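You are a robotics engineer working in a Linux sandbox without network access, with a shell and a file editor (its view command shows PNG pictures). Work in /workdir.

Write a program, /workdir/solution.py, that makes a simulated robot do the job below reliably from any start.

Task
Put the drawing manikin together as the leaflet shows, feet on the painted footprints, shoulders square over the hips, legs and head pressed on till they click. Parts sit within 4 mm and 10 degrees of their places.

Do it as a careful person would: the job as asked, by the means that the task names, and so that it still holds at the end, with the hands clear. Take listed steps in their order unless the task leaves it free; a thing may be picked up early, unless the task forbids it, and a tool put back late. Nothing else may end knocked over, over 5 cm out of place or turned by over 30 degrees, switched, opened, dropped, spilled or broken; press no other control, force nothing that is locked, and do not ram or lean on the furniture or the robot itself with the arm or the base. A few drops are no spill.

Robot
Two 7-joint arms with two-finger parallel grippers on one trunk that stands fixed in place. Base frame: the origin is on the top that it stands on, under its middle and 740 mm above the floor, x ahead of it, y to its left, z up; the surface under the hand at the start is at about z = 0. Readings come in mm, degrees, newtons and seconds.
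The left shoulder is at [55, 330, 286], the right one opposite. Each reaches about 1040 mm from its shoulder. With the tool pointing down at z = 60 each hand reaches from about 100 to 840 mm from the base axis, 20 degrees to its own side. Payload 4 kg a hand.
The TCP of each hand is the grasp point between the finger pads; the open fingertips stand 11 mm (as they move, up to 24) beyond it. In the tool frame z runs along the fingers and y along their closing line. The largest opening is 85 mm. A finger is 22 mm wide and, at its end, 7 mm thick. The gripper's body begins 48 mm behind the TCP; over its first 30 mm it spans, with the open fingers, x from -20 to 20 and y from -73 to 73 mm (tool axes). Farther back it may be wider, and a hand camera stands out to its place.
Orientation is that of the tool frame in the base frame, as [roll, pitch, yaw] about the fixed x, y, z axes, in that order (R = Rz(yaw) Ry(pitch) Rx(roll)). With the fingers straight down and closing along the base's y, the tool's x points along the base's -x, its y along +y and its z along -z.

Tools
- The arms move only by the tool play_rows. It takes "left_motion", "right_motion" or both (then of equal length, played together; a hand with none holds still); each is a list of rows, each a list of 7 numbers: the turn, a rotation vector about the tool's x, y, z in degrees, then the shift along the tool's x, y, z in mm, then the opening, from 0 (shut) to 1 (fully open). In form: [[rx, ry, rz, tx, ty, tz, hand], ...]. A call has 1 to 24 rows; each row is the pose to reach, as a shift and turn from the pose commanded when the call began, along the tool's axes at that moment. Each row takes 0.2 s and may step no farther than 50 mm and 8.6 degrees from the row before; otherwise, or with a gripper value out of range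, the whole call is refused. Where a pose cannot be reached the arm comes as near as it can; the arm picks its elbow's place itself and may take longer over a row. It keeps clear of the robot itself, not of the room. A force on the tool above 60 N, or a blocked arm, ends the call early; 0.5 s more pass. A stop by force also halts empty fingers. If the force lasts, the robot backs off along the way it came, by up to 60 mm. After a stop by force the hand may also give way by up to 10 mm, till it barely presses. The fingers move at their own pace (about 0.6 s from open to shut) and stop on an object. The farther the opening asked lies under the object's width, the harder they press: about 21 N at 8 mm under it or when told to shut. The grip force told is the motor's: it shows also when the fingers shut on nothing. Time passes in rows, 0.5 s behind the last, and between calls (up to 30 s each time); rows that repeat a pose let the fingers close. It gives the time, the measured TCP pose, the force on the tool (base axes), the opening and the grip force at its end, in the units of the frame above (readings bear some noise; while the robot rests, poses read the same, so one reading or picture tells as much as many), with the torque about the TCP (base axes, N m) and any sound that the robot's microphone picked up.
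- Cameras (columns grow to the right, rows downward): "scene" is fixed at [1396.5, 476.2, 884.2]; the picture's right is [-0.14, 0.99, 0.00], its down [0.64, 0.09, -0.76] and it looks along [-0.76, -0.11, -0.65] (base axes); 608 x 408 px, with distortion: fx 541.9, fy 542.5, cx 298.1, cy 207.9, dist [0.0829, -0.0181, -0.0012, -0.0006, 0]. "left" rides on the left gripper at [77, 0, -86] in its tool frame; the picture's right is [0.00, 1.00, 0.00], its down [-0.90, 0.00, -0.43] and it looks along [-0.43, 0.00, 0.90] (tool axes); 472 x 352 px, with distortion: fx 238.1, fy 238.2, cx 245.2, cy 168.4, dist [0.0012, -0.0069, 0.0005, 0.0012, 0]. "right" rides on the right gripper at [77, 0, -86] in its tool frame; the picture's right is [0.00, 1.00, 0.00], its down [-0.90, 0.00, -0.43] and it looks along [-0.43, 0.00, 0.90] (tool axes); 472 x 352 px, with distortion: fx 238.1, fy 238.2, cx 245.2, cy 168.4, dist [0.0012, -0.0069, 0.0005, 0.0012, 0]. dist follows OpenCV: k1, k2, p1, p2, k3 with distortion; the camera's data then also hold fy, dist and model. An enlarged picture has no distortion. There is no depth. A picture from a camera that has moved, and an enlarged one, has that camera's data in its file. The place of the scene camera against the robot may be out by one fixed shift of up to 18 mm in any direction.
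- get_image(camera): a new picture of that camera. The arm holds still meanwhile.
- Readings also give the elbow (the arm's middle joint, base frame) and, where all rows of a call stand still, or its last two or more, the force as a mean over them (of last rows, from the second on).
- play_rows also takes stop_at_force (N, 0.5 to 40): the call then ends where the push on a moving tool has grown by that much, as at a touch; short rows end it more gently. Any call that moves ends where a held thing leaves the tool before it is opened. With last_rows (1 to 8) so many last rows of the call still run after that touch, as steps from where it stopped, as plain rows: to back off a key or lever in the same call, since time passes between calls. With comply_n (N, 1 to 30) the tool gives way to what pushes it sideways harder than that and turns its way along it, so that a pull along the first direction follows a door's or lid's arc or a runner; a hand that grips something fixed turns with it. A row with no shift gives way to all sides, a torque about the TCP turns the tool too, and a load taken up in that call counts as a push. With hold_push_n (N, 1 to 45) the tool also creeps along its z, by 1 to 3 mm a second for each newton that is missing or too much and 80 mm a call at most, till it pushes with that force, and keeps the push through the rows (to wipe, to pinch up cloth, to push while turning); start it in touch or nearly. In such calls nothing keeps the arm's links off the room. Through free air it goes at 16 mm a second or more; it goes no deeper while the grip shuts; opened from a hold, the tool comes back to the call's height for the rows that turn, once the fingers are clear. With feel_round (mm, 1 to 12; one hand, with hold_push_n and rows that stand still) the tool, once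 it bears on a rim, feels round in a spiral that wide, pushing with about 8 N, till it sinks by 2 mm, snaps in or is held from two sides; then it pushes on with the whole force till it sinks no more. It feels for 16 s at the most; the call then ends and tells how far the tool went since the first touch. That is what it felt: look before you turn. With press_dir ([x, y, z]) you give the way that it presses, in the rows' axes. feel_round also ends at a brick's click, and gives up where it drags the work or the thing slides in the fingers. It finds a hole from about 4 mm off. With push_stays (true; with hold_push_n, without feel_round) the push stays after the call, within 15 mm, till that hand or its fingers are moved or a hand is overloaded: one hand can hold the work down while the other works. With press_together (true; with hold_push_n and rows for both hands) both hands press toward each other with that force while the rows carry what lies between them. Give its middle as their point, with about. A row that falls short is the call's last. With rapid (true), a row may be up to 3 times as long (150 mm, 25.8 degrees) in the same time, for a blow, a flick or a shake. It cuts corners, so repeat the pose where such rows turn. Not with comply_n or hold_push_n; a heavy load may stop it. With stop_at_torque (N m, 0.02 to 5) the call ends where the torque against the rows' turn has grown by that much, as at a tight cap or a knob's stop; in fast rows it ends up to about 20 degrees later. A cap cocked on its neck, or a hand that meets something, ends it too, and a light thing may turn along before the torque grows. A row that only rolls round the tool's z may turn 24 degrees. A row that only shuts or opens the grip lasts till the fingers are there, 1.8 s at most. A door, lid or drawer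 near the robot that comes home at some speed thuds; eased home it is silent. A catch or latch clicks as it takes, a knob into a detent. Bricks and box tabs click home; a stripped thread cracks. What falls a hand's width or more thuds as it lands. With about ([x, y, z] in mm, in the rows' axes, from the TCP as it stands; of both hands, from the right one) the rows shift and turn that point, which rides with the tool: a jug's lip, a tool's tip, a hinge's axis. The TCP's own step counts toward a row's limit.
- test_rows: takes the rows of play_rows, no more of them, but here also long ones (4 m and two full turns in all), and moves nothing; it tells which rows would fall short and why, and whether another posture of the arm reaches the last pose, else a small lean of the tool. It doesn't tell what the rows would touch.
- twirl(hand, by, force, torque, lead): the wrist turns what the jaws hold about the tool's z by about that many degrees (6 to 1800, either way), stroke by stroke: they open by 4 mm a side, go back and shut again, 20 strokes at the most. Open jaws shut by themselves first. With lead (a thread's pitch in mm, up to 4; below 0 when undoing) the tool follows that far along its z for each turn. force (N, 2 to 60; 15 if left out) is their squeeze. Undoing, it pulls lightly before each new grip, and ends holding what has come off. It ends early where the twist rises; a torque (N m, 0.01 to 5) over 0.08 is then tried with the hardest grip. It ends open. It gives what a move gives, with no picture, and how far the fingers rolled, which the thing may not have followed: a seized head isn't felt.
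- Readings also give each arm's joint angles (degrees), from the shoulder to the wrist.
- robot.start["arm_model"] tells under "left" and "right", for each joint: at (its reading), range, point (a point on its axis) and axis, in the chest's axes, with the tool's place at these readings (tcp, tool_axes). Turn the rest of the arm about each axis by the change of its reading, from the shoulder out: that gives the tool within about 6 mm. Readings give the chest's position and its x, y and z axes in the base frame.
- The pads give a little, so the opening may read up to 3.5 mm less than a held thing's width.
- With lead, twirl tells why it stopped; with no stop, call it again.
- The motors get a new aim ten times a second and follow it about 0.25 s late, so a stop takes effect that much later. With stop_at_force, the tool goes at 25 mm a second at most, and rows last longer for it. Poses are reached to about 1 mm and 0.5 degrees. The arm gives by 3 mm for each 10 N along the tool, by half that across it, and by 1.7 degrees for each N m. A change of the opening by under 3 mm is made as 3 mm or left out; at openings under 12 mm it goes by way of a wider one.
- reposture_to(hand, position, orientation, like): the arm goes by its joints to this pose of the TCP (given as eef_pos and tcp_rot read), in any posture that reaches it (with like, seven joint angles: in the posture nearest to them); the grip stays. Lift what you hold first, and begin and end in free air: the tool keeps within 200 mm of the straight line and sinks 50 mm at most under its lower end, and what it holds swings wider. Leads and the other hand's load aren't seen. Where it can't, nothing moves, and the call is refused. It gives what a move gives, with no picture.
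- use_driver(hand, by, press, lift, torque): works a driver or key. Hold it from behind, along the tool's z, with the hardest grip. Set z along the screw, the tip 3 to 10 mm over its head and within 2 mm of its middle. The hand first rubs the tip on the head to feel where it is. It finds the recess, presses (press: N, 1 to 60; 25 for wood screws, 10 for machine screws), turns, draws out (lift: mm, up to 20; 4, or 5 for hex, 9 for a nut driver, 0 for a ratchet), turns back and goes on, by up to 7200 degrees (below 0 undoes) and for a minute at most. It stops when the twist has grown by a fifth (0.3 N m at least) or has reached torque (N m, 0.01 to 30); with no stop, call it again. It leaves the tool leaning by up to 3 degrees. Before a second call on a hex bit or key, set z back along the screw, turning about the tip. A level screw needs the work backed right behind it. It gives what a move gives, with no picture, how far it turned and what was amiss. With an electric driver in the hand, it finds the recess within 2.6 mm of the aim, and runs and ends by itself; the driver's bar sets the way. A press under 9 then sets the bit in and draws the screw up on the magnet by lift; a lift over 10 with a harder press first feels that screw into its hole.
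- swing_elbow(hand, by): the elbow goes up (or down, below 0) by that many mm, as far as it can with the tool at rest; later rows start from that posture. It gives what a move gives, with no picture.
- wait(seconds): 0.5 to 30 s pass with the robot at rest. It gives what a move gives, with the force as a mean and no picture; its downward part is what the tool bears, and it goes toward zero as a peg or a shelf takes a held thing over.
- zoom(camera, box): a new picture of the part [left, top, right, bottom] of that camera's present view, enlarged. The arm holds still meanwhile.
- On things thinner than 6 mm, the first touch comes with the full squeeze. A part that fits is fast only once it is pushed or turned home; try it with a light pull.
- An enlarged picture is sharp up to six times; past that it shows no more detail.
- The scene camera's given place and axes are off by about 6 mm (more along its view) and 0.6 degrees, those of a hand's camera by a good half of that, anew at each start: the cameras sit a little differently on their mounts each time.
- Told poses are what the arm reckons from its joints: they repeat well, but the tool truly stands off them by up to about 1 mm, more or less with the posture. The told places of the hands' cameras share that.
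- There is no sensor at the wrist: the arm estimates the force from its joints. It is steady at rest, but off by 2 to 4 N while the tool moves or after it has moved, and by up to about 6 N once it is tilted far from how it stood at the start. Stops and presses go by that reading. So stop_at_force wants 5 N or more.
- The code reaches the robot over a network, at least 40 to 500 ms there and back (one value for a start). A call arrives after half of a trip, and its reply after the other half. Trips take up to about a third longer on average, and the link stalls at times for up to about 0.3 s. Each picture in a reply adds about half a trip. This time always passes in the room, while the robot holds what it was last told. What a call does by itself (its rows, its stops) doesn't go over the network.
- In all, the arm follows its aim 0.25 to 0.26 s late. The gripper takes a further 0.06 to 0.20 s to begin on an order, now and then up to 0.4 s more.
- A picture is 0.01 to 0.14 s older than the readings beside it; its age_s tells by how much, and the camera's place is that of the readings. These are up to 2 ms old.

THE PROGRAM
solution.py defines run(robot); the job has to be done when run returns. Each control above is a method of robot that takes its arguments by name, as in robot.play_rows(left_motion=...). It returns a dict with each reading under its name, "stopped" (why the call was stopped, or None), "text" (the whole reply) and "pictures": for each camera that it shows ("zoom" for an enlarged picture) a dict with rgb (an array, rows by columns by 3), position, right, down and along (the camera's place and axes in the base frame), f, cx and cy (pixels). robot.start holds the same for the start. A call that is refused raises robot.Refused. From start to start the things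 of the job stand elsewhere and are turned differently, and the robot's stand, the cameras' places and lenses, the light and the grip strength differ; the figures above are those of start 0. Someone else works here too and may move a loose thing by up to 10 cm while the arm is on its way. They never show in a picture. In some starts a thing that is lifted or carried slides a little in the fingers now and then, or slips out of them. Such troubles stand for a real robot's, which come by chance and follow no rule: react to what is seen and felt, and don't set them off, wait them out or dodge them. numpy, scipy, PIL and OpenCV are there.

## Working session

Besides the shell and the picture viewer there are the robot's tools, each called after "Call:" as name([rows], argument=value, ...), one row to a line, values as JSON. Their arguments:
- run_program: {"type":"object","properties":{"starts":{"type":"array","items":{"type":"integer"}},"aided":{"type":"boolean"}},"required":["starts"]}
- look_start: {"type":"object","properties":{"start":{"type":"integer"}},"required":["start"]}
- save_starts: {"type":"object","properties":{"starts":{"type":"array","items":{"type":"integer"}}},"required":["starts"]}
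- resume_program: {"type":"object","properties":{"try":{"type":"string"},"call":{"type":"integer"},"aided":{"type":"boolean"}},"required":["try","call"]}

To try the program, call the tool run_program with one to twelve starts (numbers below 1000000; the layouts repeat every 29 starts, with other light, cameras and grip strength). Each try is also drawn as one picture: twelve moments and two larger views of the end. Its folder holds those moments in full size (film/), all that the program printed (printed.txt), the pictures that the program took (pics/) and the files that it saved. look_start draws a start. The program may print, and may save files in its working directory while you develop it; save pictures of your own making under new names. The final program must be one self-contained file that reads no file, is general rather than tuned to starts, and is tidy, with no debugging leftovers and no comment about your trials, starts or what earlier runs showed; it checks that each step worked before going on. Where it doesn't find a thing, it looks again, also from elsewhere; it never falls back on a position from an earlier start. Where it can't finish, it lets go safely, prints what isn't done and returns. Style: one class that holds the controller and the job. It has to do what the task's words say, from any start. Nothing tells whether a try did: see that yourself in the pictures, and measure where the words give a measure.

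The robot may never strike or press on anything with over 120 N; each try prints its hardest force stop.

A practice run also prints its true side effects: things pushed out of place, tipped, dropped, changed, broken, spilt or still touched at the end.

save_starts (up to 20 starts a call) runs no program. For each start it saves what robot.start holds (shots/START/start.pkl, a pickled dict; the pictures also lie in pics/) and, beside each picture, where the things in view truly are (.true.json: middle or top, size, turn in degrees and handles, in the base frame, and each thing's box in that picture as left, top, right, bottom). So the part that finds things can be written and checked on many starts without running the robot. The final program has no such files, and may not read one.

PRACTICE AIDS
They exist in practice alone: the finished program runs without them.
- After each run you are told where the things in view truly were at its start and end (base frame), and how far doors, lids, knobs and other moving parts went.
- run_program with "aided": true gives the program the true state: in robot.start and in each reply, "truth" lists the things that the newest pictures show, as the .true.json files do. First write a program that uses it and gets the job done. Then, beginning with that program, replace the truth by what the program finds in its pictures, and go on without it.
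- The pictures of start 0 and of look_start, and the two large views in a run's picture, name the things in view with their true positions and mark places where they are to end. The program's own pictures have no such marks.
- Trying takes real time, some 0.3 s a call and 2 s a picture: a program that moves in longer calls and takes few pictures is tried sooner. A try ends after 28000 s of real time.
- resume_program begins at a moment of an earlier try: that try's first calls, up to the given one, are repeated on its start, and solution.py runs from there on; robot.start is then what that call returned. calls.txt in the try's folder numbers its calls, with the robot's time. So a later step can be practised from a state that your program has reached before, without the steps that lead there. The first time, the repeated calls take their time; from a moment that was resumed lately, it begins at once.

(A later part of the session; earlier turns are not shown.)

```bash
cd /workdir; ls; wc -l src/*.py dev/*.py solution.py
```

```text
dev
pics
runs
shots
solution.py
src
start0
  291 src/10_head.py
  162 src/15_shapes.py
   62 src/17_parts.py
  166 src/20_vision.py
  307 src/30_motion.py
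   57 src/40_look.py
  201 src/50_job.py
   61 dev/base.py
   45 dev/exp.py
   78 dev/fake.py
   19 dev/kin0.py
   14 dev/rectify.py
   13 dev/show.py
  126 dev/vis.py
   27 solution.py
 1629 total
```

```bash
cd /workdir; cat src/10_head.py src/15_shapes.py
```

```text
"""Puts the drawing manikin together. Lengths are in mm, angles in degrees unless noted."""
from types import SimpleNamespace

import cv2
import numpy as np
from scipy.sparse.csgraph import dijkstra
from scipy.spatial import ConvexHull
from scipy.spatial.distance import cdist
from scipy.spatial.transform import Rotation

HANDS = ("left", "right")
UP = np.array([0.0, 0.0, 1.0])
MAX_OPENING = 85.0
PICK_PLAY, PUT_PLAY = 14.0, 6.0  # how much wider than a part the fingers open to take it and to leave it
SWING = 10.0  # more room for the hand while the arm changes its posture
JOINT_COSTS = np.array([0.3, 0.3, 0.2, 0.1, 0.15, 0.1, 0.1])


# ---------------------------------------------------------------- poses

def unit(v):
    v = np.asarray(v, float)
    return v / np.maximum(np.linalg.norm(v, axis=-1, keepdims=True), 1e-9)


def pose(position=(0, 0, 0), axes=None):
    """A 4x4 pose."""
    result = np.eye(4)
    result[:3, 3] = position
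    if axes is not None:
        result[:3, :3] = axes
    return result


def turn(axis, degrees):
    """A 4x4 turn about 'x', 'y' or 'z'."""
    i, j = {"x": (1, 2), "y": (2, 0), "z": (0, 1)}[axis]
    c, s = np.cos(np.radians(degrees)), np.sin(np.radians(degrees))
    result = np.eye(4)
    result[i, i], result[i, j], result[j, i], result[j, j] = c, -s, s, c
    return result


def shift(x=0.0, y=0.0, z=0.0):
    return pose((x, y, z))


def inverse(a):
    return pose(-a[:3, :3].T @ a[:3, 3], a[:3, :3].T)


def squared(a):
    """A pose rid of rounding errors."""
    return pose(a[:3, 3], Rotation.from_matrix(a[:3, :3]).as_matrix())


def apply(a, points):
    return np.asarray(points, float) @ a[:3, :3].T + a[:3, 3]


def heading(a):
    return float(np.degrees(np.arctan2(a[1, 0], a[0, 0])))


def angle_between(u, v):
    return float(np.degrees(np.arccos(np.clip(unit(u) @ unit(v), -1, 1))))


def wrap(degrees, period=360.0):
    return (degrees + period / 2) % period - period / 2


def turning(a, b):
    """The angles between poses."""
    cosine = (np.sum(a[..., :3, :3] * b[..., :3, :3], (-2, -1)) - 1) / 2
    return np.degrees(np.arccos(np.clip(cosine, -1, 1)))


def apart(a, b):
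    """Distance and angle between two poses."""
    return np.linalg.norm(a[:3, 3] - b[:3, 3]), turning(a, b)


def between(a, b, long_way=False, step=45.0, step_angle=8.0):
    """Poses from a (left out) to b; long_way rolls the tool the other way round."""
    x, y, z, w = Rotation.from_matrix(a[:3, :3].T @ b[:3, :3]).as_quat()
    roll = wrap(2 * np.degrees(np.arctan2(z, w)))
    lean = Rotation.from_matrix(b[:3, :3] @ turn("z", -roll)[:3, :3] @ a[:3, :3].T).as_rotvec()
    if long_way:
        roll -= np.copysign(360, roll)
    way = b[:3, 3] - a[:3, 3]
    turning = np.hypot(roll, np.degrees(np.linalg.norm(lean)))
    count = int(max(np.linalg.norm(way) / step, turning / step_angle)) + 1
    return [pose(a[:3, 3] + way * s, Rotation.from_rotvec(lean * s).as_matrix() @ a[:3, :3]) @ turn("z", roll * s)
            for s in np.arange(1, count + 1) / count]


def block(place, half, corner=0.0):
    """An obstacle: a box about a pose, with its four edges along z rounded."""
    return SimpleNamespace(place=place, half=np.array(half, float) - (corner, corner, 0), corner=corner)


def rod(a, b, radius):
    a, b = np.asarray(a, float), np.asarray(b, float)
    axes = Rotation.align_vectors([b - a], [UP])[0].as_matrix()
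    return block(pose((a + b) / 2, axes), (radius, radius, np.linalg.norm(b - a) / 2), radius)


def gaps(points, radii, blocks, far=60.0):
    """For each set of spheres (n, k, 3), its gap to each obstacle (n, blocks), capped at far."""
    result = np.full((len(points), len(blocks)), far)
    if not len(points):
        return result
    middles = points.mean(0)
    spread = np.linalg.norm(points - middles, axis=2).max(0) + radii
    for i, b in enumerate(blocks):
        near = box_distance(middles, b) - spread < far
        if near.any():
            result[:, i] = np.minimum((box_distance(points[:, near], b) - radii[near]).min(1), far)
    return result


def box_distance(points, b):
    out = np.abs((points - b.place[:3, 3]) @ b.place[:3, :3]) - b.half
    return corner_distance(corner_distance(out[..., 0], out[..., 1]) - b.corner, out[..., 2])


def corner_distance(a, b):
    return np.hypot(np.maximum(a, 0), np.maximum(b, 0)) + np.minimum(np.maximum(a, b), 0)


def segment_distance(points, start, ends):
    """Distances of sets of points (n, k, 3) from the lines that run from one start to each of some ends (n, 3)."""
    points, lines = points - start, (ends - start)[:, None]
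    share = np.clip((points * lines).sum(2) / (lines * lines).sum(2), 0, 1)
    return np.linalg.norm(points - share[..., None] * lines, axis=2)


def carry(poses, points):
    """Points (k, 3) as each of some poses (n, 4, 4) places them: (n, k, 3)."""
    return points @ poses[:, :3, :3].transpose(0, 2, 1) + poses[:, None, :3, 3]


# ---------------------------------------------------------------- the robot's build

CAMERA_MOUNT = shift(77, 0, -86) @ turn("y", -25.5) @ turn("z", 90)
UPPER_ARM, FOREARM, WRIST_TO_TCP = 420.8, 314.4, 309.5


def fingertip(opening):
    """How far the fingertips stand beyond the TCP."""
    return np.sqrt(57.15 ** 2 - (opening / 2 - 5.6) ** 2) - 32.75


def hand_spheres(opening):
    """Spheres (x, y, z, radius) in the tool frame that cover the gripper, its camera and the wrist."""
    tip, side = fingertip(opening), opening / 2
    spheres = [(0, 0, -z, 43) for z in (90, 120, 150, 185, 220, 255)]
    spheres += [(55, 0, -112, 14), (84, 0, -97, 24), (-43, 0, -90, 23), (-43, 0, -110, 23)]
    for s in (-1, 1):
        spheres += [(x, s * (side + 3.6), tip - z, 3.6) for x in (-7.4, 7.4) for z in (5, 11, 18, 26, 34)]
        spheres += [(x, s * (side + 3.6), tip - 3.6, 3.6) for x in (-6, 0, 6)]
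        spheres += [(0, s * (side + 7.5), tip - z, 7.5) for z in (13, 22, 31)]
        spheres += [(x, s * (side + 15), tip - 47, 12) for x in (-8, 8)]
        spheres += [(0, s * (side + 65) / 2, (tip - 112) / 2, 19), (0, s * 54, -70, 21), (0, s * 18, -67, 22),
                    (62, s * 26, -156, 28)]
    return np.array(spheres, float)


def jaws(width, play):
    """Spheres that cover the hand both on a part and opened round it."""
    return np.vstack([hand_spheres(width), hand_spheres(width + play)])


def hand_gap(tools, spheres, blocks):
    """For each tool pose, the least gap between the hand and some obstacles."""
    return gaps(carry(tools, spheres[:, :3]), spheres[:, 3], blocks, 5.0).min(1)


def euler_zyz(axes, flipped):
    """Angles of the turns about z, y and z that give each of these matrices."""
    first = np.arctan2(axes[:, 1, 2], axes[:, 0, 2]) + flipped * np.pi
    second = np.arccos(np.clip(axes[:, 2, 2], -1, 1)) * (1 - 2 * flipped)
    third = np.arctan2(axes[:, 2, 1], -axes[:, 2, 0]) + flipped * np.pi
    return wrap(np.degrees(np.stack([first, second, third], 1)))


def read_arm(model, chest):
    """The arm's joint axes and tool pose with all joints at zero, in the base frame."""
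    moved, points, axes = chest, [], []
    for point, axis, reading in zip(model["point"], unit(model["axis"]), model["at"]):
        points.append(apply(moved, point))
        axes.append(moved[:3, :3] @ axis)
        back = Rotation.from_rotvec(-axis * np.radians(reading)).as_matrix()
        moved = moved @ pose(point - back @ point, back)
    axes = np.array(axes)
    cross = np.array([np.cross(np.eye(3), axis) for axis in axes])
    tool = moved @ pose(model["tcp"], Rotation.from_matrix(np.array(model["tool_axes"]).T).as_matrix())
    return SimpleNamespace(points=np.array(points), axes=axes, cross=cross, tool=tool,
                           signs=np.sign(axes.sum(1)), limits=np.array(model["range"], float),
                           shoulder=np.array([*points[0][:2], points[1][2]]))


def forward(arm, joints):
    """Joint points (n, 7, 3), joint axes (n, 7, 3) and tool poses (n, 4, 4) for joint angles (n, 7)."""
    count, radians = len(joints), np.radians(joints)
    turned, moved = np.tile(np.eye(3), (count, 1, 1)), np.zeros((count, 3))
    points, axes = np.empty((count, 7, 3)), np.empty((count, 7, 3))
    for i in range(7):
        points[:, i], axes[:, i] = turned @ arm.points[i] + moved, turned @ arm.axes[i]
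        a = radians[:, i, None, None]
        turned = turned @ (np.eye(3) + np.sin(a) * arm.cross[i] + (1 - np.cos(a)) * (arm.cross[i] @ arm.cross[i]))
        moved = points[:, i] - turned @ arm.points[i]
    tools = np.tile(np.eye(4), (count, 1, 1))
    tools[:, :3, :3], tools[:, :3, 3] = turned @ arm.tool[:3, :3], turned @ arm.tool[:3, 3] + moved
    return points, axes, tools


def approach(arm, joints, goal, rounds=3):
    """Least joint motion toward a tool pose, as the arm itself does it; also tells the miss."""
    for i in range(rounds + 1):
        points, axes, tools = forward(arm, joints)
        spin = Rotation.from_matrix(goal[:3, :3] @ tools[:, :3, :3].transpose(0, 2, 1)).as_rotvec()
        miss = np.hstack([goal[:3, 3] - tools[:, :3, 3], 300 * spin])
        if i == rounds:
            return joints, np.linalg.norm(miss, axis=1)
        jacobian = np.concatenate([np.cross(axes, tools[:, None, :3, 3] - points), 300 * axes], 2)
        square = jacobian.transpose(0, 2, 1) @ jacobian + 25 * np.eye(6)
        joints = joints + np.degrees(jacobian @ np.linalg.solve(square, miss[..., None]))[..., 0]


def within_reach(arm, tools):
    """Whether the wrist can get to where these tool poses need it."""
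    reach = np.linalg.norm(tools[..., :3, 3] - WRIST_TO_TCP * tools[..., :3, 2] - arm.shoulder, axis=-1)
    return (reach > 250) & (reach < UPPER_ARM + FOREARM - 12)


def postures(arm, goal):
    """Joint angles that reach a tool pose, for a range of elbow places."""
    if not within_reach(arm, goal):
        return np.empty((0, 7))
    way = goal[:3, 3] - WRIST_TO_TCP * goal[:3, 2] - arm.shoulder
    reach = np.linalg.norm(way)
    along = way / reach
    above = unit(UP - along * along[2])
    swivel = np.radians(np.arange(-75, 76, 12.5))[:, None]
    foot = (UPPER_ARM ** 2 - FOREARM ** 2 + reach ** 2) / (2 * reach)
    outward = np.cos(swivel) * above + np.sin(swivel) * np.cross(along, above)
    elbow = foot * along + np.sqrt(UPPER_ARM ** 2 - foot ** 2) * outward
    upper, lower = unit(elbow), unit(way - elbow)
    hinge = unit(np.cross(upper, lower))
    upper_axes, lower_axes = (np.stack([np.cross(hinge, z), hinge, z], 2) for z in (upper, lower))
    bend = np.degrees(np.arccos((upper * lower).sum(1)))[:, None]
    wrist = lower_axes.transpose(0, 2, 1) @ goal[:3, :3] @ arm.tool[:3, :3].T
    joints = np.vstack([np.hstack([euler_zyz(upper_axes, i), bend, euler_zyz(wrist, j)])
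                        for i in (0, 1) for j in (0, 1)]) * arm.signs
    joints = joints[limit_room(arm, joints) > 0]
    if len(joints):
        joints, miss = approach(arm, joints, goal)
        joints = joints[miss < 1.5]
    return joints


def hanging_postures(arm):
    """A spread of postures with the tool pointing down; the first ones fold the arm in an upright plane."""
    folded = [(a, b, 0, c, 0, 0, 0) for a in range(-165, 166, 15) for b in (-24, 24) for c in (112, 124)]
    limits = np.array([(-170, -55, -150, 60, 0, 0, -150), (170, 55, 150, 140, 0, 0, 150)])
    joints = np.vstack([folded, np.random.default_rng(1).uniform(*limits, (3000, 7))])
    _, axes, tools = forward(arm, joints)
    hinge, along = axes[:, 3] * arm.signs[3], tools[:, :3, 2]
    joints[:, 4] = np.degrees(np.arctan2(-hinge[:, 2], -np.cross(hinge, along)[:, 2])) * arm.signs[4]
    joints[:, 5] = np.degrees(np.arccos(-along[:, 2])) * arm.signs[5]
    return joints[limit_room(arm, joints) > 5]


def limit_room(arm, joints):
    """How far the nearest joint is from its end."""
    return np.minimum(joints - arm.limits[:, 0], arm.limits[:, 1] - joints).min(-1)


def link_spheres(points, axes):
    """Centres and radii of spheres along upper arm and forearm and round the rims of the elbow's drum."""
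    shoulder, elbow, wrist, hinge = points[:, 1], points[:, 3], points[:, 5], axes[:, 3]
    centres = [shoulder + (elbow - shoulder) * s for s in (0.15, 0.25, 0.35, 0.45, 0.55, 0.66, 0.77, 0.88, 1.0)]
    centres += [elbow + (wrist - elbow) * s for s in (0.17, 0.34, 0.5, 0.67, 0.84, 1.0)]
    radii = [70, 66, 62, 56, 53, 55, 57, 58, 48, 56, 53, 48, 46, 50, 55]
    along = axes[:, 2]
    across = np.cross(hinge, along)
    centres += [elbow + s * hinge + 32 * (np.cos(a) * along + np.sin(a) * across)
                for s in (-51, 51) for a in np.arange(8) * np.pi / 4]
    return np.stack(centres, 1), np.array(radii + [16.0] * 16)


# ---------------------------------------------------------------- shapes

AROUND = np.radians(np.arange(5.625, 360, 11.25))
CIRCLE = np.column_stack([np.cos(AROUND), np.sin(AROUND)])
SQUARISH = 2.73


def oval(z, a, b=None, power=2.0, at=(0, 0)):
    """A level circle, or a squarish oval with half axes a and b."""
    flat = np.sign(CIRCLE) * np.abs(CIRCLE) ** (2 / power) * (a, b or a) * 1.003 + at
    return np.column_stack([flat, np.full(len(flat), z)])


def rectangle(z, a, b, corner=0.0, at=(0, 0)):
    """A level rectangle with half sides a and b and rounded corners."""
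    flat = np.sign(CIRCLE) * (a - corner, b - corner) + CIRCLE * corner + at
    flat = flat if corner else flat[::8]
    return np.column_stack([flat, np.full(len(flat), z)])


def solid(tone, *rings):
    """A convex piece spanned by rings of points. Its tone is 'light', 'dark', 'steel' or 'black'."""
    points = np.vstack(rings)
    hull = ConvexHull(points)
    return SimpleNamespace(tone=tone, points=points[hull.vertices], planes=np.unique(hull.equations.round(4), axis=0))


def turned(tone, *profile, at=(0, 0)):
    """A convex piece turned about z, from pairs of height and radius."""
    return solid(tone, *(oval(z, radius, at=at) for z, radius in profile))


def peg(base, top, at=(0, 0)):
    return turned("steel", (base, 3), (top - 1, 3), (top, 2), at=at)


def mark(tone, ring, lift=0.05):
    """A line on a level face; lift leads from it up, or down, to the open air."""
    return SimpleNamespace(tone=tone, points=ring, lift=np.array([0, 0, lift]))


def form(pieces, marks=()):
    """A body made of convex pieces, with the marks that show on its faces."""
    pieces = list(pieces)
    return SimpleNamespace(pieces=pieces, marks=list(marks), points=np.vstack([p.points for p in pieces]))


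def joined(things):
    """One body, in the base frame, of several things as they stand."""
    pieces, marks = [], []
    for thing in things:
        back = inverse(thing.place)
        pieces += [SimpleNamespace(tone=p.tone, points=apply(thing.place, p.points), planes=p.planes @ back)
                   for p in SHAPES[thing.kind].pieces]
        marks += [SimpleNamespace(tone=m.tone, points=apply(thing.place, m.points), lift=thing.place[:3, :3] @ m.lift)
                  for m in SHAPES[thing.kind].marks]
    return form(pieces, marks)


def body_blocks(body, place):
    """Obstacles that cover a body."""
    blocks = []
    for piece in body.pieces:
        low, high = piece.points.min(0), piece.points.max(0)
        half, middle = (high - low) / 2, (high + low) / 2
        cut = half[0] + half[1] - np.abs(piece.points - middle)[:, :2].sum(1).max()
        blocks.append(block(place @ pose(middle), half, min(cut / 0.586, *half[:2])))
    return blocks


def body_spheres(body, place):
    """Spheres (x, y, z, radius) that fill a body."""
    spheres = []
    for piece in body.pieces:
        low, high = piece.points.min(0), piece.points.max(0)
        radius = max((high - low).min() / 2, 2.0)
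        spans = np.maximum(high - low - 2 * radius, 0)
        steps = [m + np.linspace(-s, s, int(np.ceil(s / radius - 0.1)) + 1) / 2 for m, s in zip((low + high) / 2, spans)]
        spheres += [(*centre, radius) for centre in apply(place, np.stack(np.meshgrid(*steps), -1).reshape(-1, 3))]
    return np.array(spheres)


def finger_pads(opening):
    """The pads and the fingers behind them, in the tool frame."""
    tip, pieces = fingertip(opening), []
    face = np.vstack([rectangle(0, 11, 19, 5.4, (0, tip - 19))[:16], [(-11, tip - 38, 0), (11, tip - 38, 0)]])
    for side in (-1, 1):
        inner = side * (opening / 2 + 0.3)
        pieces.append(solid("black", *(face[:, [0, 2, 1]] + (0, inner + side * y, 0) for y in (0, 6.8))))
        pieces.append(solid("black", *(rectangle(tip - z, 6.4, half, at=(0, inner + side * (6.8 + half)))
                                       for z, half in ((6, 2.6), (11, 3.6), (38, 3.6)))))
    return form(pieces)


def finger_links(opening):
    """Pieces that cover the palm and the links between it and the fingers."""
    tip, pieces = fingertip(opening), [solid("black", rectangle(-50, 21, 30), rectangle(-62, 26, 36))]
    for side in (-1, 1):
        inner = side * opening / 2
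        pieces.append(solid("black", rectangle(tip - 38, 13.5, 5, at=(0, inner + side * 12)),
                            rectangle(tip - 54, 19.5, 8, at=(0, inner + side * 12)),
                            rectangle(-62, 19.5, 9, at=(0, side * 18))))
        pieces.append(solid("black", rectangle(tip - 43, 13.5, 8, at=(0, inner + side * 15)),
                            rectangle(-64, 13.5, 10, at=(0, side * 63))))
    return form(pieces)


def lofted(*profile):
    """A piece of light wood with a squarish oval section, from triples of height and half axes."""
    return solid("light", *(oval(z, a, b, SQUARISH) for z, a, b in profile))


def mirrored(height, *profile):
    return profile + tuple((height - z, radius) for z, radius in profile)


def bore(height):
    """The marks of a countersunk hole through a part."""
    return [mark("hole", oval(1.3, 3.3), -1.4), mark("hole", oval(height - 1.3, 3.3), 1.4)]


# Each shape's origin is where it is seated; z is up and a standing figure faces -y.
SHAPES = {
    "plinth": form(
        [turned("dark", (0, 62), (16, 62), (20, 57.8)), peg(20, 32, (-14, 0)), peg(20, 32, (14, 0))],
        [mark("white", rectangle(20, 10.8, 20.25, 6, (x, -12))) for x in (-14, 14)]),
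    "rack": form([solid("dark", rectangle(0, 27.1, 13, 0.9), rectangle(125, 27.1, 13, 0.9))]),
    "leaflet": form([solid("white", *(rectangle(z, 210, 2, at=(0, 2)) for z in (0, 297)))]),
    "stud": form([turned("dark", (0, 3.2), (9, 3.2))]),
    "leg": form([
        solid("light", *(rectangle(z, 8.45 - d, 20 - d, 5.8 - d, (0, -11))
                         for z, d in ((0, 1), (1, 0), (6.8, 0), (8.3, 1.4)))),
        turned("dark", (8.3, 6.7), (12.7, 7.35), (17.9, 6)),
        turned("light", (17.9, 6.2), (40.2, 7.95), (53, 8.7), (64.1, 7.45)),
        turned("dark", (64.1, 6), (66.5, 7.8), (71.2, 7.8), (73.8, 5.8)),
        turned("light", (73.8, 7.95), (96, 10.35), (112.2, 11.35), (120.5, 10.4)),
        turned("dark", (120.5, 10.3), (125.2, 8.8), (128.3, 7.45)), peg(128.3, 139)],
        [mark("crease", oval(128.3, 7.45))]),
    "hips": form([lofted((0, 24.85, 14.8), (4, 26.95, 16), (16, 25.95, 15.2), (28.1, 21.85, 12.95), (30.1, 19.3, 11.5)),
                  peg(30.1, 62)], [mark("crease", oval(30.1, 19.3, 11.5, SQUARISH))]),
    "ball": form([turned("dark", *mirrored(20, (0, 9.5), (3.4, 12.1), (6.7, 13.4), (9.8, 13.75)))],
                 bore(20) + [mark("crease", oval(20, 9.5)), mark("crease", oval(0, 9.5), -0.05)]),
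    "chest": form([lofted((0, 15.4, 10.2), (3, 19.95, 11.9), (22.3, 26, 15.65), (36.3, 28.3, 16.9), (48, 28.3, 16.7),
                          (51, 26.4, 15.7)), peg(51, 73.3)],
                  [mark("hole", rectangle(49.55, 1.65, 4.15, at=(x, 0)), 1.55) for x in (-19.1, 19.1)]
                  + [mark("crease", oval(51, 26.4, 15.7, SQUARISH))]),
    "arm": form([
        turned("dark", (6.1, 4), (2.55, 8), (-2, 9.35), (-4.1, 9.4), (-7.4, 9), (-11.5, 7.5), at=(20.5, 0)),
        turned("light", (-11.5, 7.6), (-25.9, 8), (-48.4, 6), at=(20.5, 0)),
        turned("dark", (-48.4, 4.3), (-50.2, 6.1), (-54.8, 6.1), (-56.5, 4.3), at=(20.5, 0)),
        turned("light", (-56.5, 6.05), (-66.4, 6.6), (-89.5, 4.2), at=(20.5, 0)),
        solid("light", *(oval(z, a, b, at=(20.5, 0)) for z, a, b in
                         ((-89.5, 2.5, 3.35), (-97.6, 4, 6.7), (-106.8, 3.6, 6), (-112.7, 1.8, 3)))),
        solid("steel", *(rectangle(z, 9.5, 3.7, at=(8.25, 0)) for z in (0, 3.3))),
        solid("steel", *(rectangle(z, 1.25, 3.7) for z in (-10, 0)))]),
    "neck": form([turned("dark", *mirrored(12, (0, 6.5), (1, 7.5)))], bore(12)),
    "head": form([turned("light", (0, 6.8), (4, 9.6), (11, 12.3), (19.5, 13.5), (23.5, 13.3), (28.5, 12.1),
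                         (33.7, 8.9), (36.4, 4))],
                 [mark("crease", oval(28.5, 12.1)), mark("crease", oval(33.7, 8.9)), mark("hole", oval(1.3, 3.3), -1.4)]),
}
```

```bash
cd /workdir; cat src/17_parts.py src/20_vision.py
```

```text
# ---------------------------------------------------------------- parts

def part(seats, rests_on, entry, sites, spins=1, flips=False, clicks=False):
    """How a part joins the figure.

    seats: its poses on the plinth; rests_on: the parts that show where that is; entry: how far it slides on;
    sites: where to grip it, as x, z and the widths across y and x; spins and flips: how it may be turned."""
    return SimpleNamespace(seats=seats, rests_on=rests_on, entry=entry, sites=sites, spins=spins, flips=flips,
                           clicks=clicks)


PARTS = {
    "leg": part([shift(x, 0, 20) for x in (-14, 14)], ["plinth"], 12, [(0, 110, 22.7, 22.7), (0, 48, 17.5, 17.5)],
                clicks=True),
    "hips": part([shift(z=148.3)], ["leg"], 10.7, [(0, 10, 32, 53.6)], spins=2),
    "ball": part([shift(z=178.4)], ["hips"], 32, [(0, 10, 27.5, 27.5)], spins=24, flips=True),
    "chest": part([shift(z=198.4)], ["hips", "ball"], 12, [(0, 40, 33.8, 56.6)], spins=2),
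    "arm": part([turn("z", a) @ shift(19.1, 0, 249.4) for a in (0, 180)], ["chest"], 10,
                [(20.5, -4, 18.8, 18.8), (20.5, -26, 16, 16), (20.5, -62, 13, 13)]),
    "neck": part([shift(z=249.4)], ["chest"], 22.3, [(0, 6, 15, 15)], spins=24, flips=True),
    "head": part([shift(z=261.4)], ["chest", "neck"], 10.3, [(0, 19, 27, 27)], spins=24, clicks=True),
}


def symmetries(kind):
    """The poses in which a part fills the same room as it does unmoved."""
    spins = [turn("z", 360 * i / PARTS[kind].spins) for i in range(PARTS[kind].spins)]
    flip = shift(z=SHAPES[kind].points[:, 2].max()) @ turn("x", 180)
    return spins + [spin @ flip for spin in spins if PARTS[kind].flips]


def tilt(poses):
    """How far tools are from pointing straight down."""
    return np.degrees(np.arccos(np.clip(-poses[..., 2, 2], -1, 1)))


def grips_of(thing):
    """Ways to grip a part as it rests: tool poses in its frame, each with its width, site and drawback."""
    up, found = thing.place[2, :3], []
    level = np.degrees(np.arctan2(up[1], up[0])) if np.hypot(*up[:2]) > 0.2 else 0.0
    for rank, (x, z, across_y, across_x) in enumerate(PARTS[thing.kind].sites):
        for spin in np.arange(0, 360, 15) + level if across_y == across_x else (0, 90, 180, 270):
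            width = across_x if spin % 180 == 90 else across_y
            for lean in range(-165, 181, 15):
                site = shift(x, 0, z) @ turn("z", spin) @ turn("y", lean) @ turn("x", 180)
                if tilt(thing.place @ site) < 62 and abs(up @ site[:3, 1]) < 0.45:
                    found += [SimpleNamespace(tool=site @ shift(z=depth - fingertip(width)), width=width, site=site,
                                              drawback=25 * rank + (width - across_y) + 120 / depth)
                              for depth in (4.5, 6, 8, 11, 15)]
    return found


def room_blocks(board):
    """The table, the board, and the wall with its shelf, brackets and peg rail."""
    boxes = [((-2000, -2000, -500), (2000, 2000, 0)), ((-380, -150, 0), (380, 150, 10)),
             ((-2000, 524, 0), (2000, 1500, 2000)), ((-2000, 290, 737), (2000, 1500, 2000)),
             ((-510, 500, 405), (130, 1500, 510))]
    boxes += [((x - 25, 430, 432), (x + 25, 1500, 482)) for x in (-390, -190, 10)]
    boxes += [((x - 60, 390, 590), (x + 60, 1500, 800)) for x in (-620, 620)]
    return [block(board @ pose(np.add(low, high) / 2), np.subtract(high, low) / 2) for low, high in boxes]


# ---------------------------------------------------------------- pictures

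# How warmth and brightness tend to drop across the outline of each tone.
EDGE_SIGNS = {"light": (1, 0), "dark": (1, 0), "steel": (-0.5, 0), "black": (0, -1), "white": (-1, 1),
              "hole": (0, -1), "crease": (0, 0)}


def tints(colours):
    """Log ratios of red to green and of green to blue."""
    return -np.diff(np.log(colours + 4), axis=-1)


def read_view(picture, camera, grey=(0, 0)):
    """A picture with its camera's pose and a map from -1 to 1 of where it shows wood; grey is the board's tint."""
    rgb = picture["rgb"].astype(np.float32)
    smooth = cv2.GaussianBlur(rgb, (0, 0), 1.2)
    warmer = ((tints(smooth) - grey - (0.155, 0.245)) / 0.03).max(2)
    wood = np.clip(warmer, -1, 1) * np.clip((smooth.mean(2) - 10) / 25, 0, 1)
    return SimpleNamespace(image=cv2.GaussianBlur(rgb, (0, 0), 0.8), wood=wood.astype(np.float32), camera=camera,
                           f=picture["f"], centre=np.array([picture["cx"], picture["cy"]]),
                           size=np.array(rgb.shape[1::-1]), hiders=[])


def project(view, points):
    """Pixels and depths of points."""
    local = (points - view.camera[:3, 3]) @ view.camera[:3, :3]
    depth = np.maximum(local[..., 2], 1.0)
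    return local[..., :2] / depth[..., None] * view.f + view.centre, depth


def in_frame(view, pixels, border=0.0):
    return ((pixels >= border) & (pixels <= view.size - 1 - border)).all(-1)


def sample(image, pixels):
    """Values of an image at a two-dimensional array of pixels."""
    return cv2.remap(image, pixels.astype(np.float32), None, cv2.INTER_LINEAR, borderMode=cv2.BORDER_REPLICATE)


def hidden(view, points, body, place, grow):
    """Which points a body, grown by so much, hides from the camera."""
    back = inverse(place)
    eye, points = apply(back, view.camera[:3, 3]), apply(back, points)
    result, rays = np.zeros(len(points), bool), unit(points - eye)
    for piece in body.pieces:
        middle = piece.points.mean(0)
        reach = np.linalg.norm(piece.points - middle, axis=1).max() + abs(grow)
        open_ones = np.flatnonzero(~result & (np.linalg.norm(np.cross(rays, middle - eye), axis=1) < reach))
        slope = (points[open_ones] - eye) @ piece.planes[:, :3].T
        slope[np.abs(slope) < 1e-9] = 1e-9
        crossing = (grow - piece.planes[:, 3] - piece.planes[:, :3] @ eye) / slope
        enters = np.where(slope < 0, crossing, 0.0).max(1)
        result[open_ones] = enters < np.where(slope > 0, crossing, 1.0).min(1)
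    return result


def in_sight(view, points):
    """Which points are in the picture and behind nothing else that is known."""
    pixels, depth = project(view, points)
    seen = in_frame(view, pixels, 3) & (depth > 20)
    for body, place, grow in view.hiders:
        seen[seen] = ~hidden(view, points[seen], body, place, grow)
    return seen


def outline(view, body, place, spacing=1.0):
    """Points on the edges that a body shows, with their pixels, outward normals and piece or mark."""
    found, lifts = [], [np.zeros(3)] * len(body.pieces) + [place[:3, :3] @ m.lift for m in body.marks]
    for owner, item in enumerate(body.pieces + body.marks):
        loop = apply(place, item.points)
        pixels, depth = project(view, loop)
        order = cv2.convexHull(pixels.astype(np.float32), returnPoints=False)[:, 0]
        loop, pixels, depth = (a[np.r_[order, order[0]]] for a in (loop, pixels, depth))
        sides = np.diff(pixels, axis=0)
        run = np.r_[0, np.cumsum(np.linalg.norm(sides, axis=1) + 1e-6)]
        step = max(3.0, spacing * view.f / depth.mean(), run[-1] / 250)
        stops = np.arange(step / 2, run[-1], step)
        side = np.searchsorted(run, stops) - 1
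        share = (stops - run[side]) / np.diff(run)[side]
        share = share * depth[side] / (share * depth[side] + (1 - share) * depth[side + 1])
        points = loop[side] + share[:, None] * (loop[side + 1] - loop[side])
        normals, plain = unit(sides[side])[:, ::-1] * (1, -1), np.ones(len(side), bool)
        if lifts[owner].any():
            sunk = project(view, points + lifts[owner])[0] - project(view, points)[0]
            plain = (sunk * normals).sum(1) > -1.2 * view.f / depth.mean()
            plain &= unit(view.camera[:3, 3] - loop[0]) @ unit(lifts[owner]) > 0.3
        found.append(np.column_stack([points, normals, np.full(len(side), owner)])[plain])
    found = np.vstack(found)
    found = found[in_sight(view, found[:, :3])]
    found = found[~hidden(view, found[:, :3] + np.array(lifts)[found[:, 5].astype(int)], body, place, -0.15)]
    pixels, depth = project(view, found[:, :3])
    owners, signs = found[:, 5].astype(int), np.array([EDGE_SIGNS[item.tone] for item in body.pieces + body.marks])
    return SimpleNamespace(points=found[:, :3], pixels=pixels, normals=found[:, 3:5], owners=owners,
                           signs=signs[owners], scale=view.f / depth)


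def find_edges(view, line, reach):
    """For outline points, how many mm outward the best edge within reach lies, and how far to trust it."""
    span = max(2.5, reach * np.median(line.scale))
    step = max(0.5, span / 14)
    offsets = np.arange(-np.ceil(span / step) - 2, np.ceil(span / step) + 3) * step
    across = line.pixels[:, None] + offsets[:, None] * line.normals[:, None]
    sideways = line.normals[:, None, ::-1] * (1.5, -1.5)
    colours = sum(sample(view.image, across + s * sideways) for s in (-1, 0, 1)) / 3
    drop = colours[:, :-4] - colours[:, 4:] if step < 0.8 else colours[:, 1:-3] - colours[:, 3:-1]
    drop /= 25 + colours.mean((1, 2), keepdims=True)
    tint = tints(colours + 8)
    fading = tint[:, :-4] - tint[:, 4:]
    contrast = np.hypot(np.abs(drop).mean(2), 1.5 * np.linalg.norm(fading, axis=2))
    expected = line.signs[:, :1] * (fading @ (1, 0.5)) / 0.06 + line.signs[:, 1:] * drop.mean(2) / 0.15
    fitting = (1 + np.clip(expected, -0.85, 2))[:, 1:-1]
    offsets, inner = offsets[3:-3], contrast[:, 1:-1]
    peaks = (inner >= contrast[:, :-2]) & (inner >= contrast[:, 2:])
    merit = peaks * np.sqrt(inner) * fitting * np.exp(-0.5 * (offsets / span) ** 2)
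    best, rows = merit.argmax(1), np.arange(len(merit))
    before, top, after = (contrast[rows, best + i] for i in range(3))
    fine = np.clip(0.5 * (after - before) / np.maximum(2 * top - before - after, 1e-6), -0.5, 0.5)
    misses = (offsets[best] + fine * step) / line.scale
    trust = peaks.any(1) * np.clip(top / 0.12 - 0.25, 0, 1) * np.minimum(fitting[rows, best] / 2, 1)
    return misses, trust * in_sight(view, line.points + misses[:, None] * line.normals @ view.camera[:3, :2].T)


def edge_equations(view, body, place, reach):
    """Weighted outline points: how each one's edge moves as the point does, and how far it has to."""
    line = outline(view, body, place, max(1.0, reach / 2))
    if len(line.points) < 3:
        return np.empty((0, 3)), np.empty((0, 3)), np.empty(0)
    misses, trust = find_edges(view, line, reach)
    slant = ((line.pixels - view.centre) * line.normals).sum(1) / view.f
    pulls = np.column_stack([line.normals, -slant]) @ view.camera[:3, :3].T
    blur = np.hypot(0.12, 0.5 / line.scale)
    weights = np.sqrt(trust) / (1 + (misses / np.maximum(blur, reach / 3)) ** 2) / (3 * blur)
    return line.points, pulls * weights[:, None], misses * weights


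def fit(views, body, pivot, doubt, widest=4.0, start=None):
    """The motion that lays a body's outline on the edges in the pictures, sought at first so many mm round it.

    doubt tells how far (mm, degrees) the body may be out along and about the axes of the pose pivot."""
    stiffness = 1 / (np.array(doubt, float) * ((1,) * 3 + (np.pi / 180,) * 3)) ** 2
    pivot = squared(pivot)
    moved = np.eye(4) if start is None else inverse(pivot) @ start @ pivot
    for reach in [*np.geomspace(widest, 0.5, int(3 * np.log(widest / 0.5)) + 2), 0.5]:
        place = pivot @ moved @ inverse(pivot)
        numbers = np.r_[moved[:3, 3], Rotation.from_matrix(moved[:3, :3]).as_rotvec()]
        points, pulls, misses = map(np.concatenate, zip(*(edge_equations(v, body, place, reach) for v in views)))
        pulls = pulls @ pivot[:3, :3]
        rows = np.hstack([pulls, np.cross(apply(inverse(pivot), points) - moved[:3, 3], pulls)])
        step = np.linalg.solve(rows.T @ rows + np.diag(stiffness), rows.T @ misses - stiffness * numbers)
        moved = pose(moved[:3, 3] + step[:3], Rotation.from_rotvec(step[3:]).as_matrix() @ moved[:3, :3])
    return squared(pivot @ moved @ inverse(pivot))


def agreement(views, body, place):
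    """The share of a body's visible outline that lies on edges, and that outline's length."""
    good = length = 0.0
    for view in views:
        line = outline(view, body, place)
        if len(line.points) > 2:
            misses, trust = find_edges(view, line, 1.2)
            each = np.maximum(1.0, 3 / line.scale)
            good += each @ ((trust > 0.15) & (np.abs(misses) < np.hypot(0.45, 0.9 / line.scale)))
            length += each.sum()
    return good / max(length, 1.0), length
```

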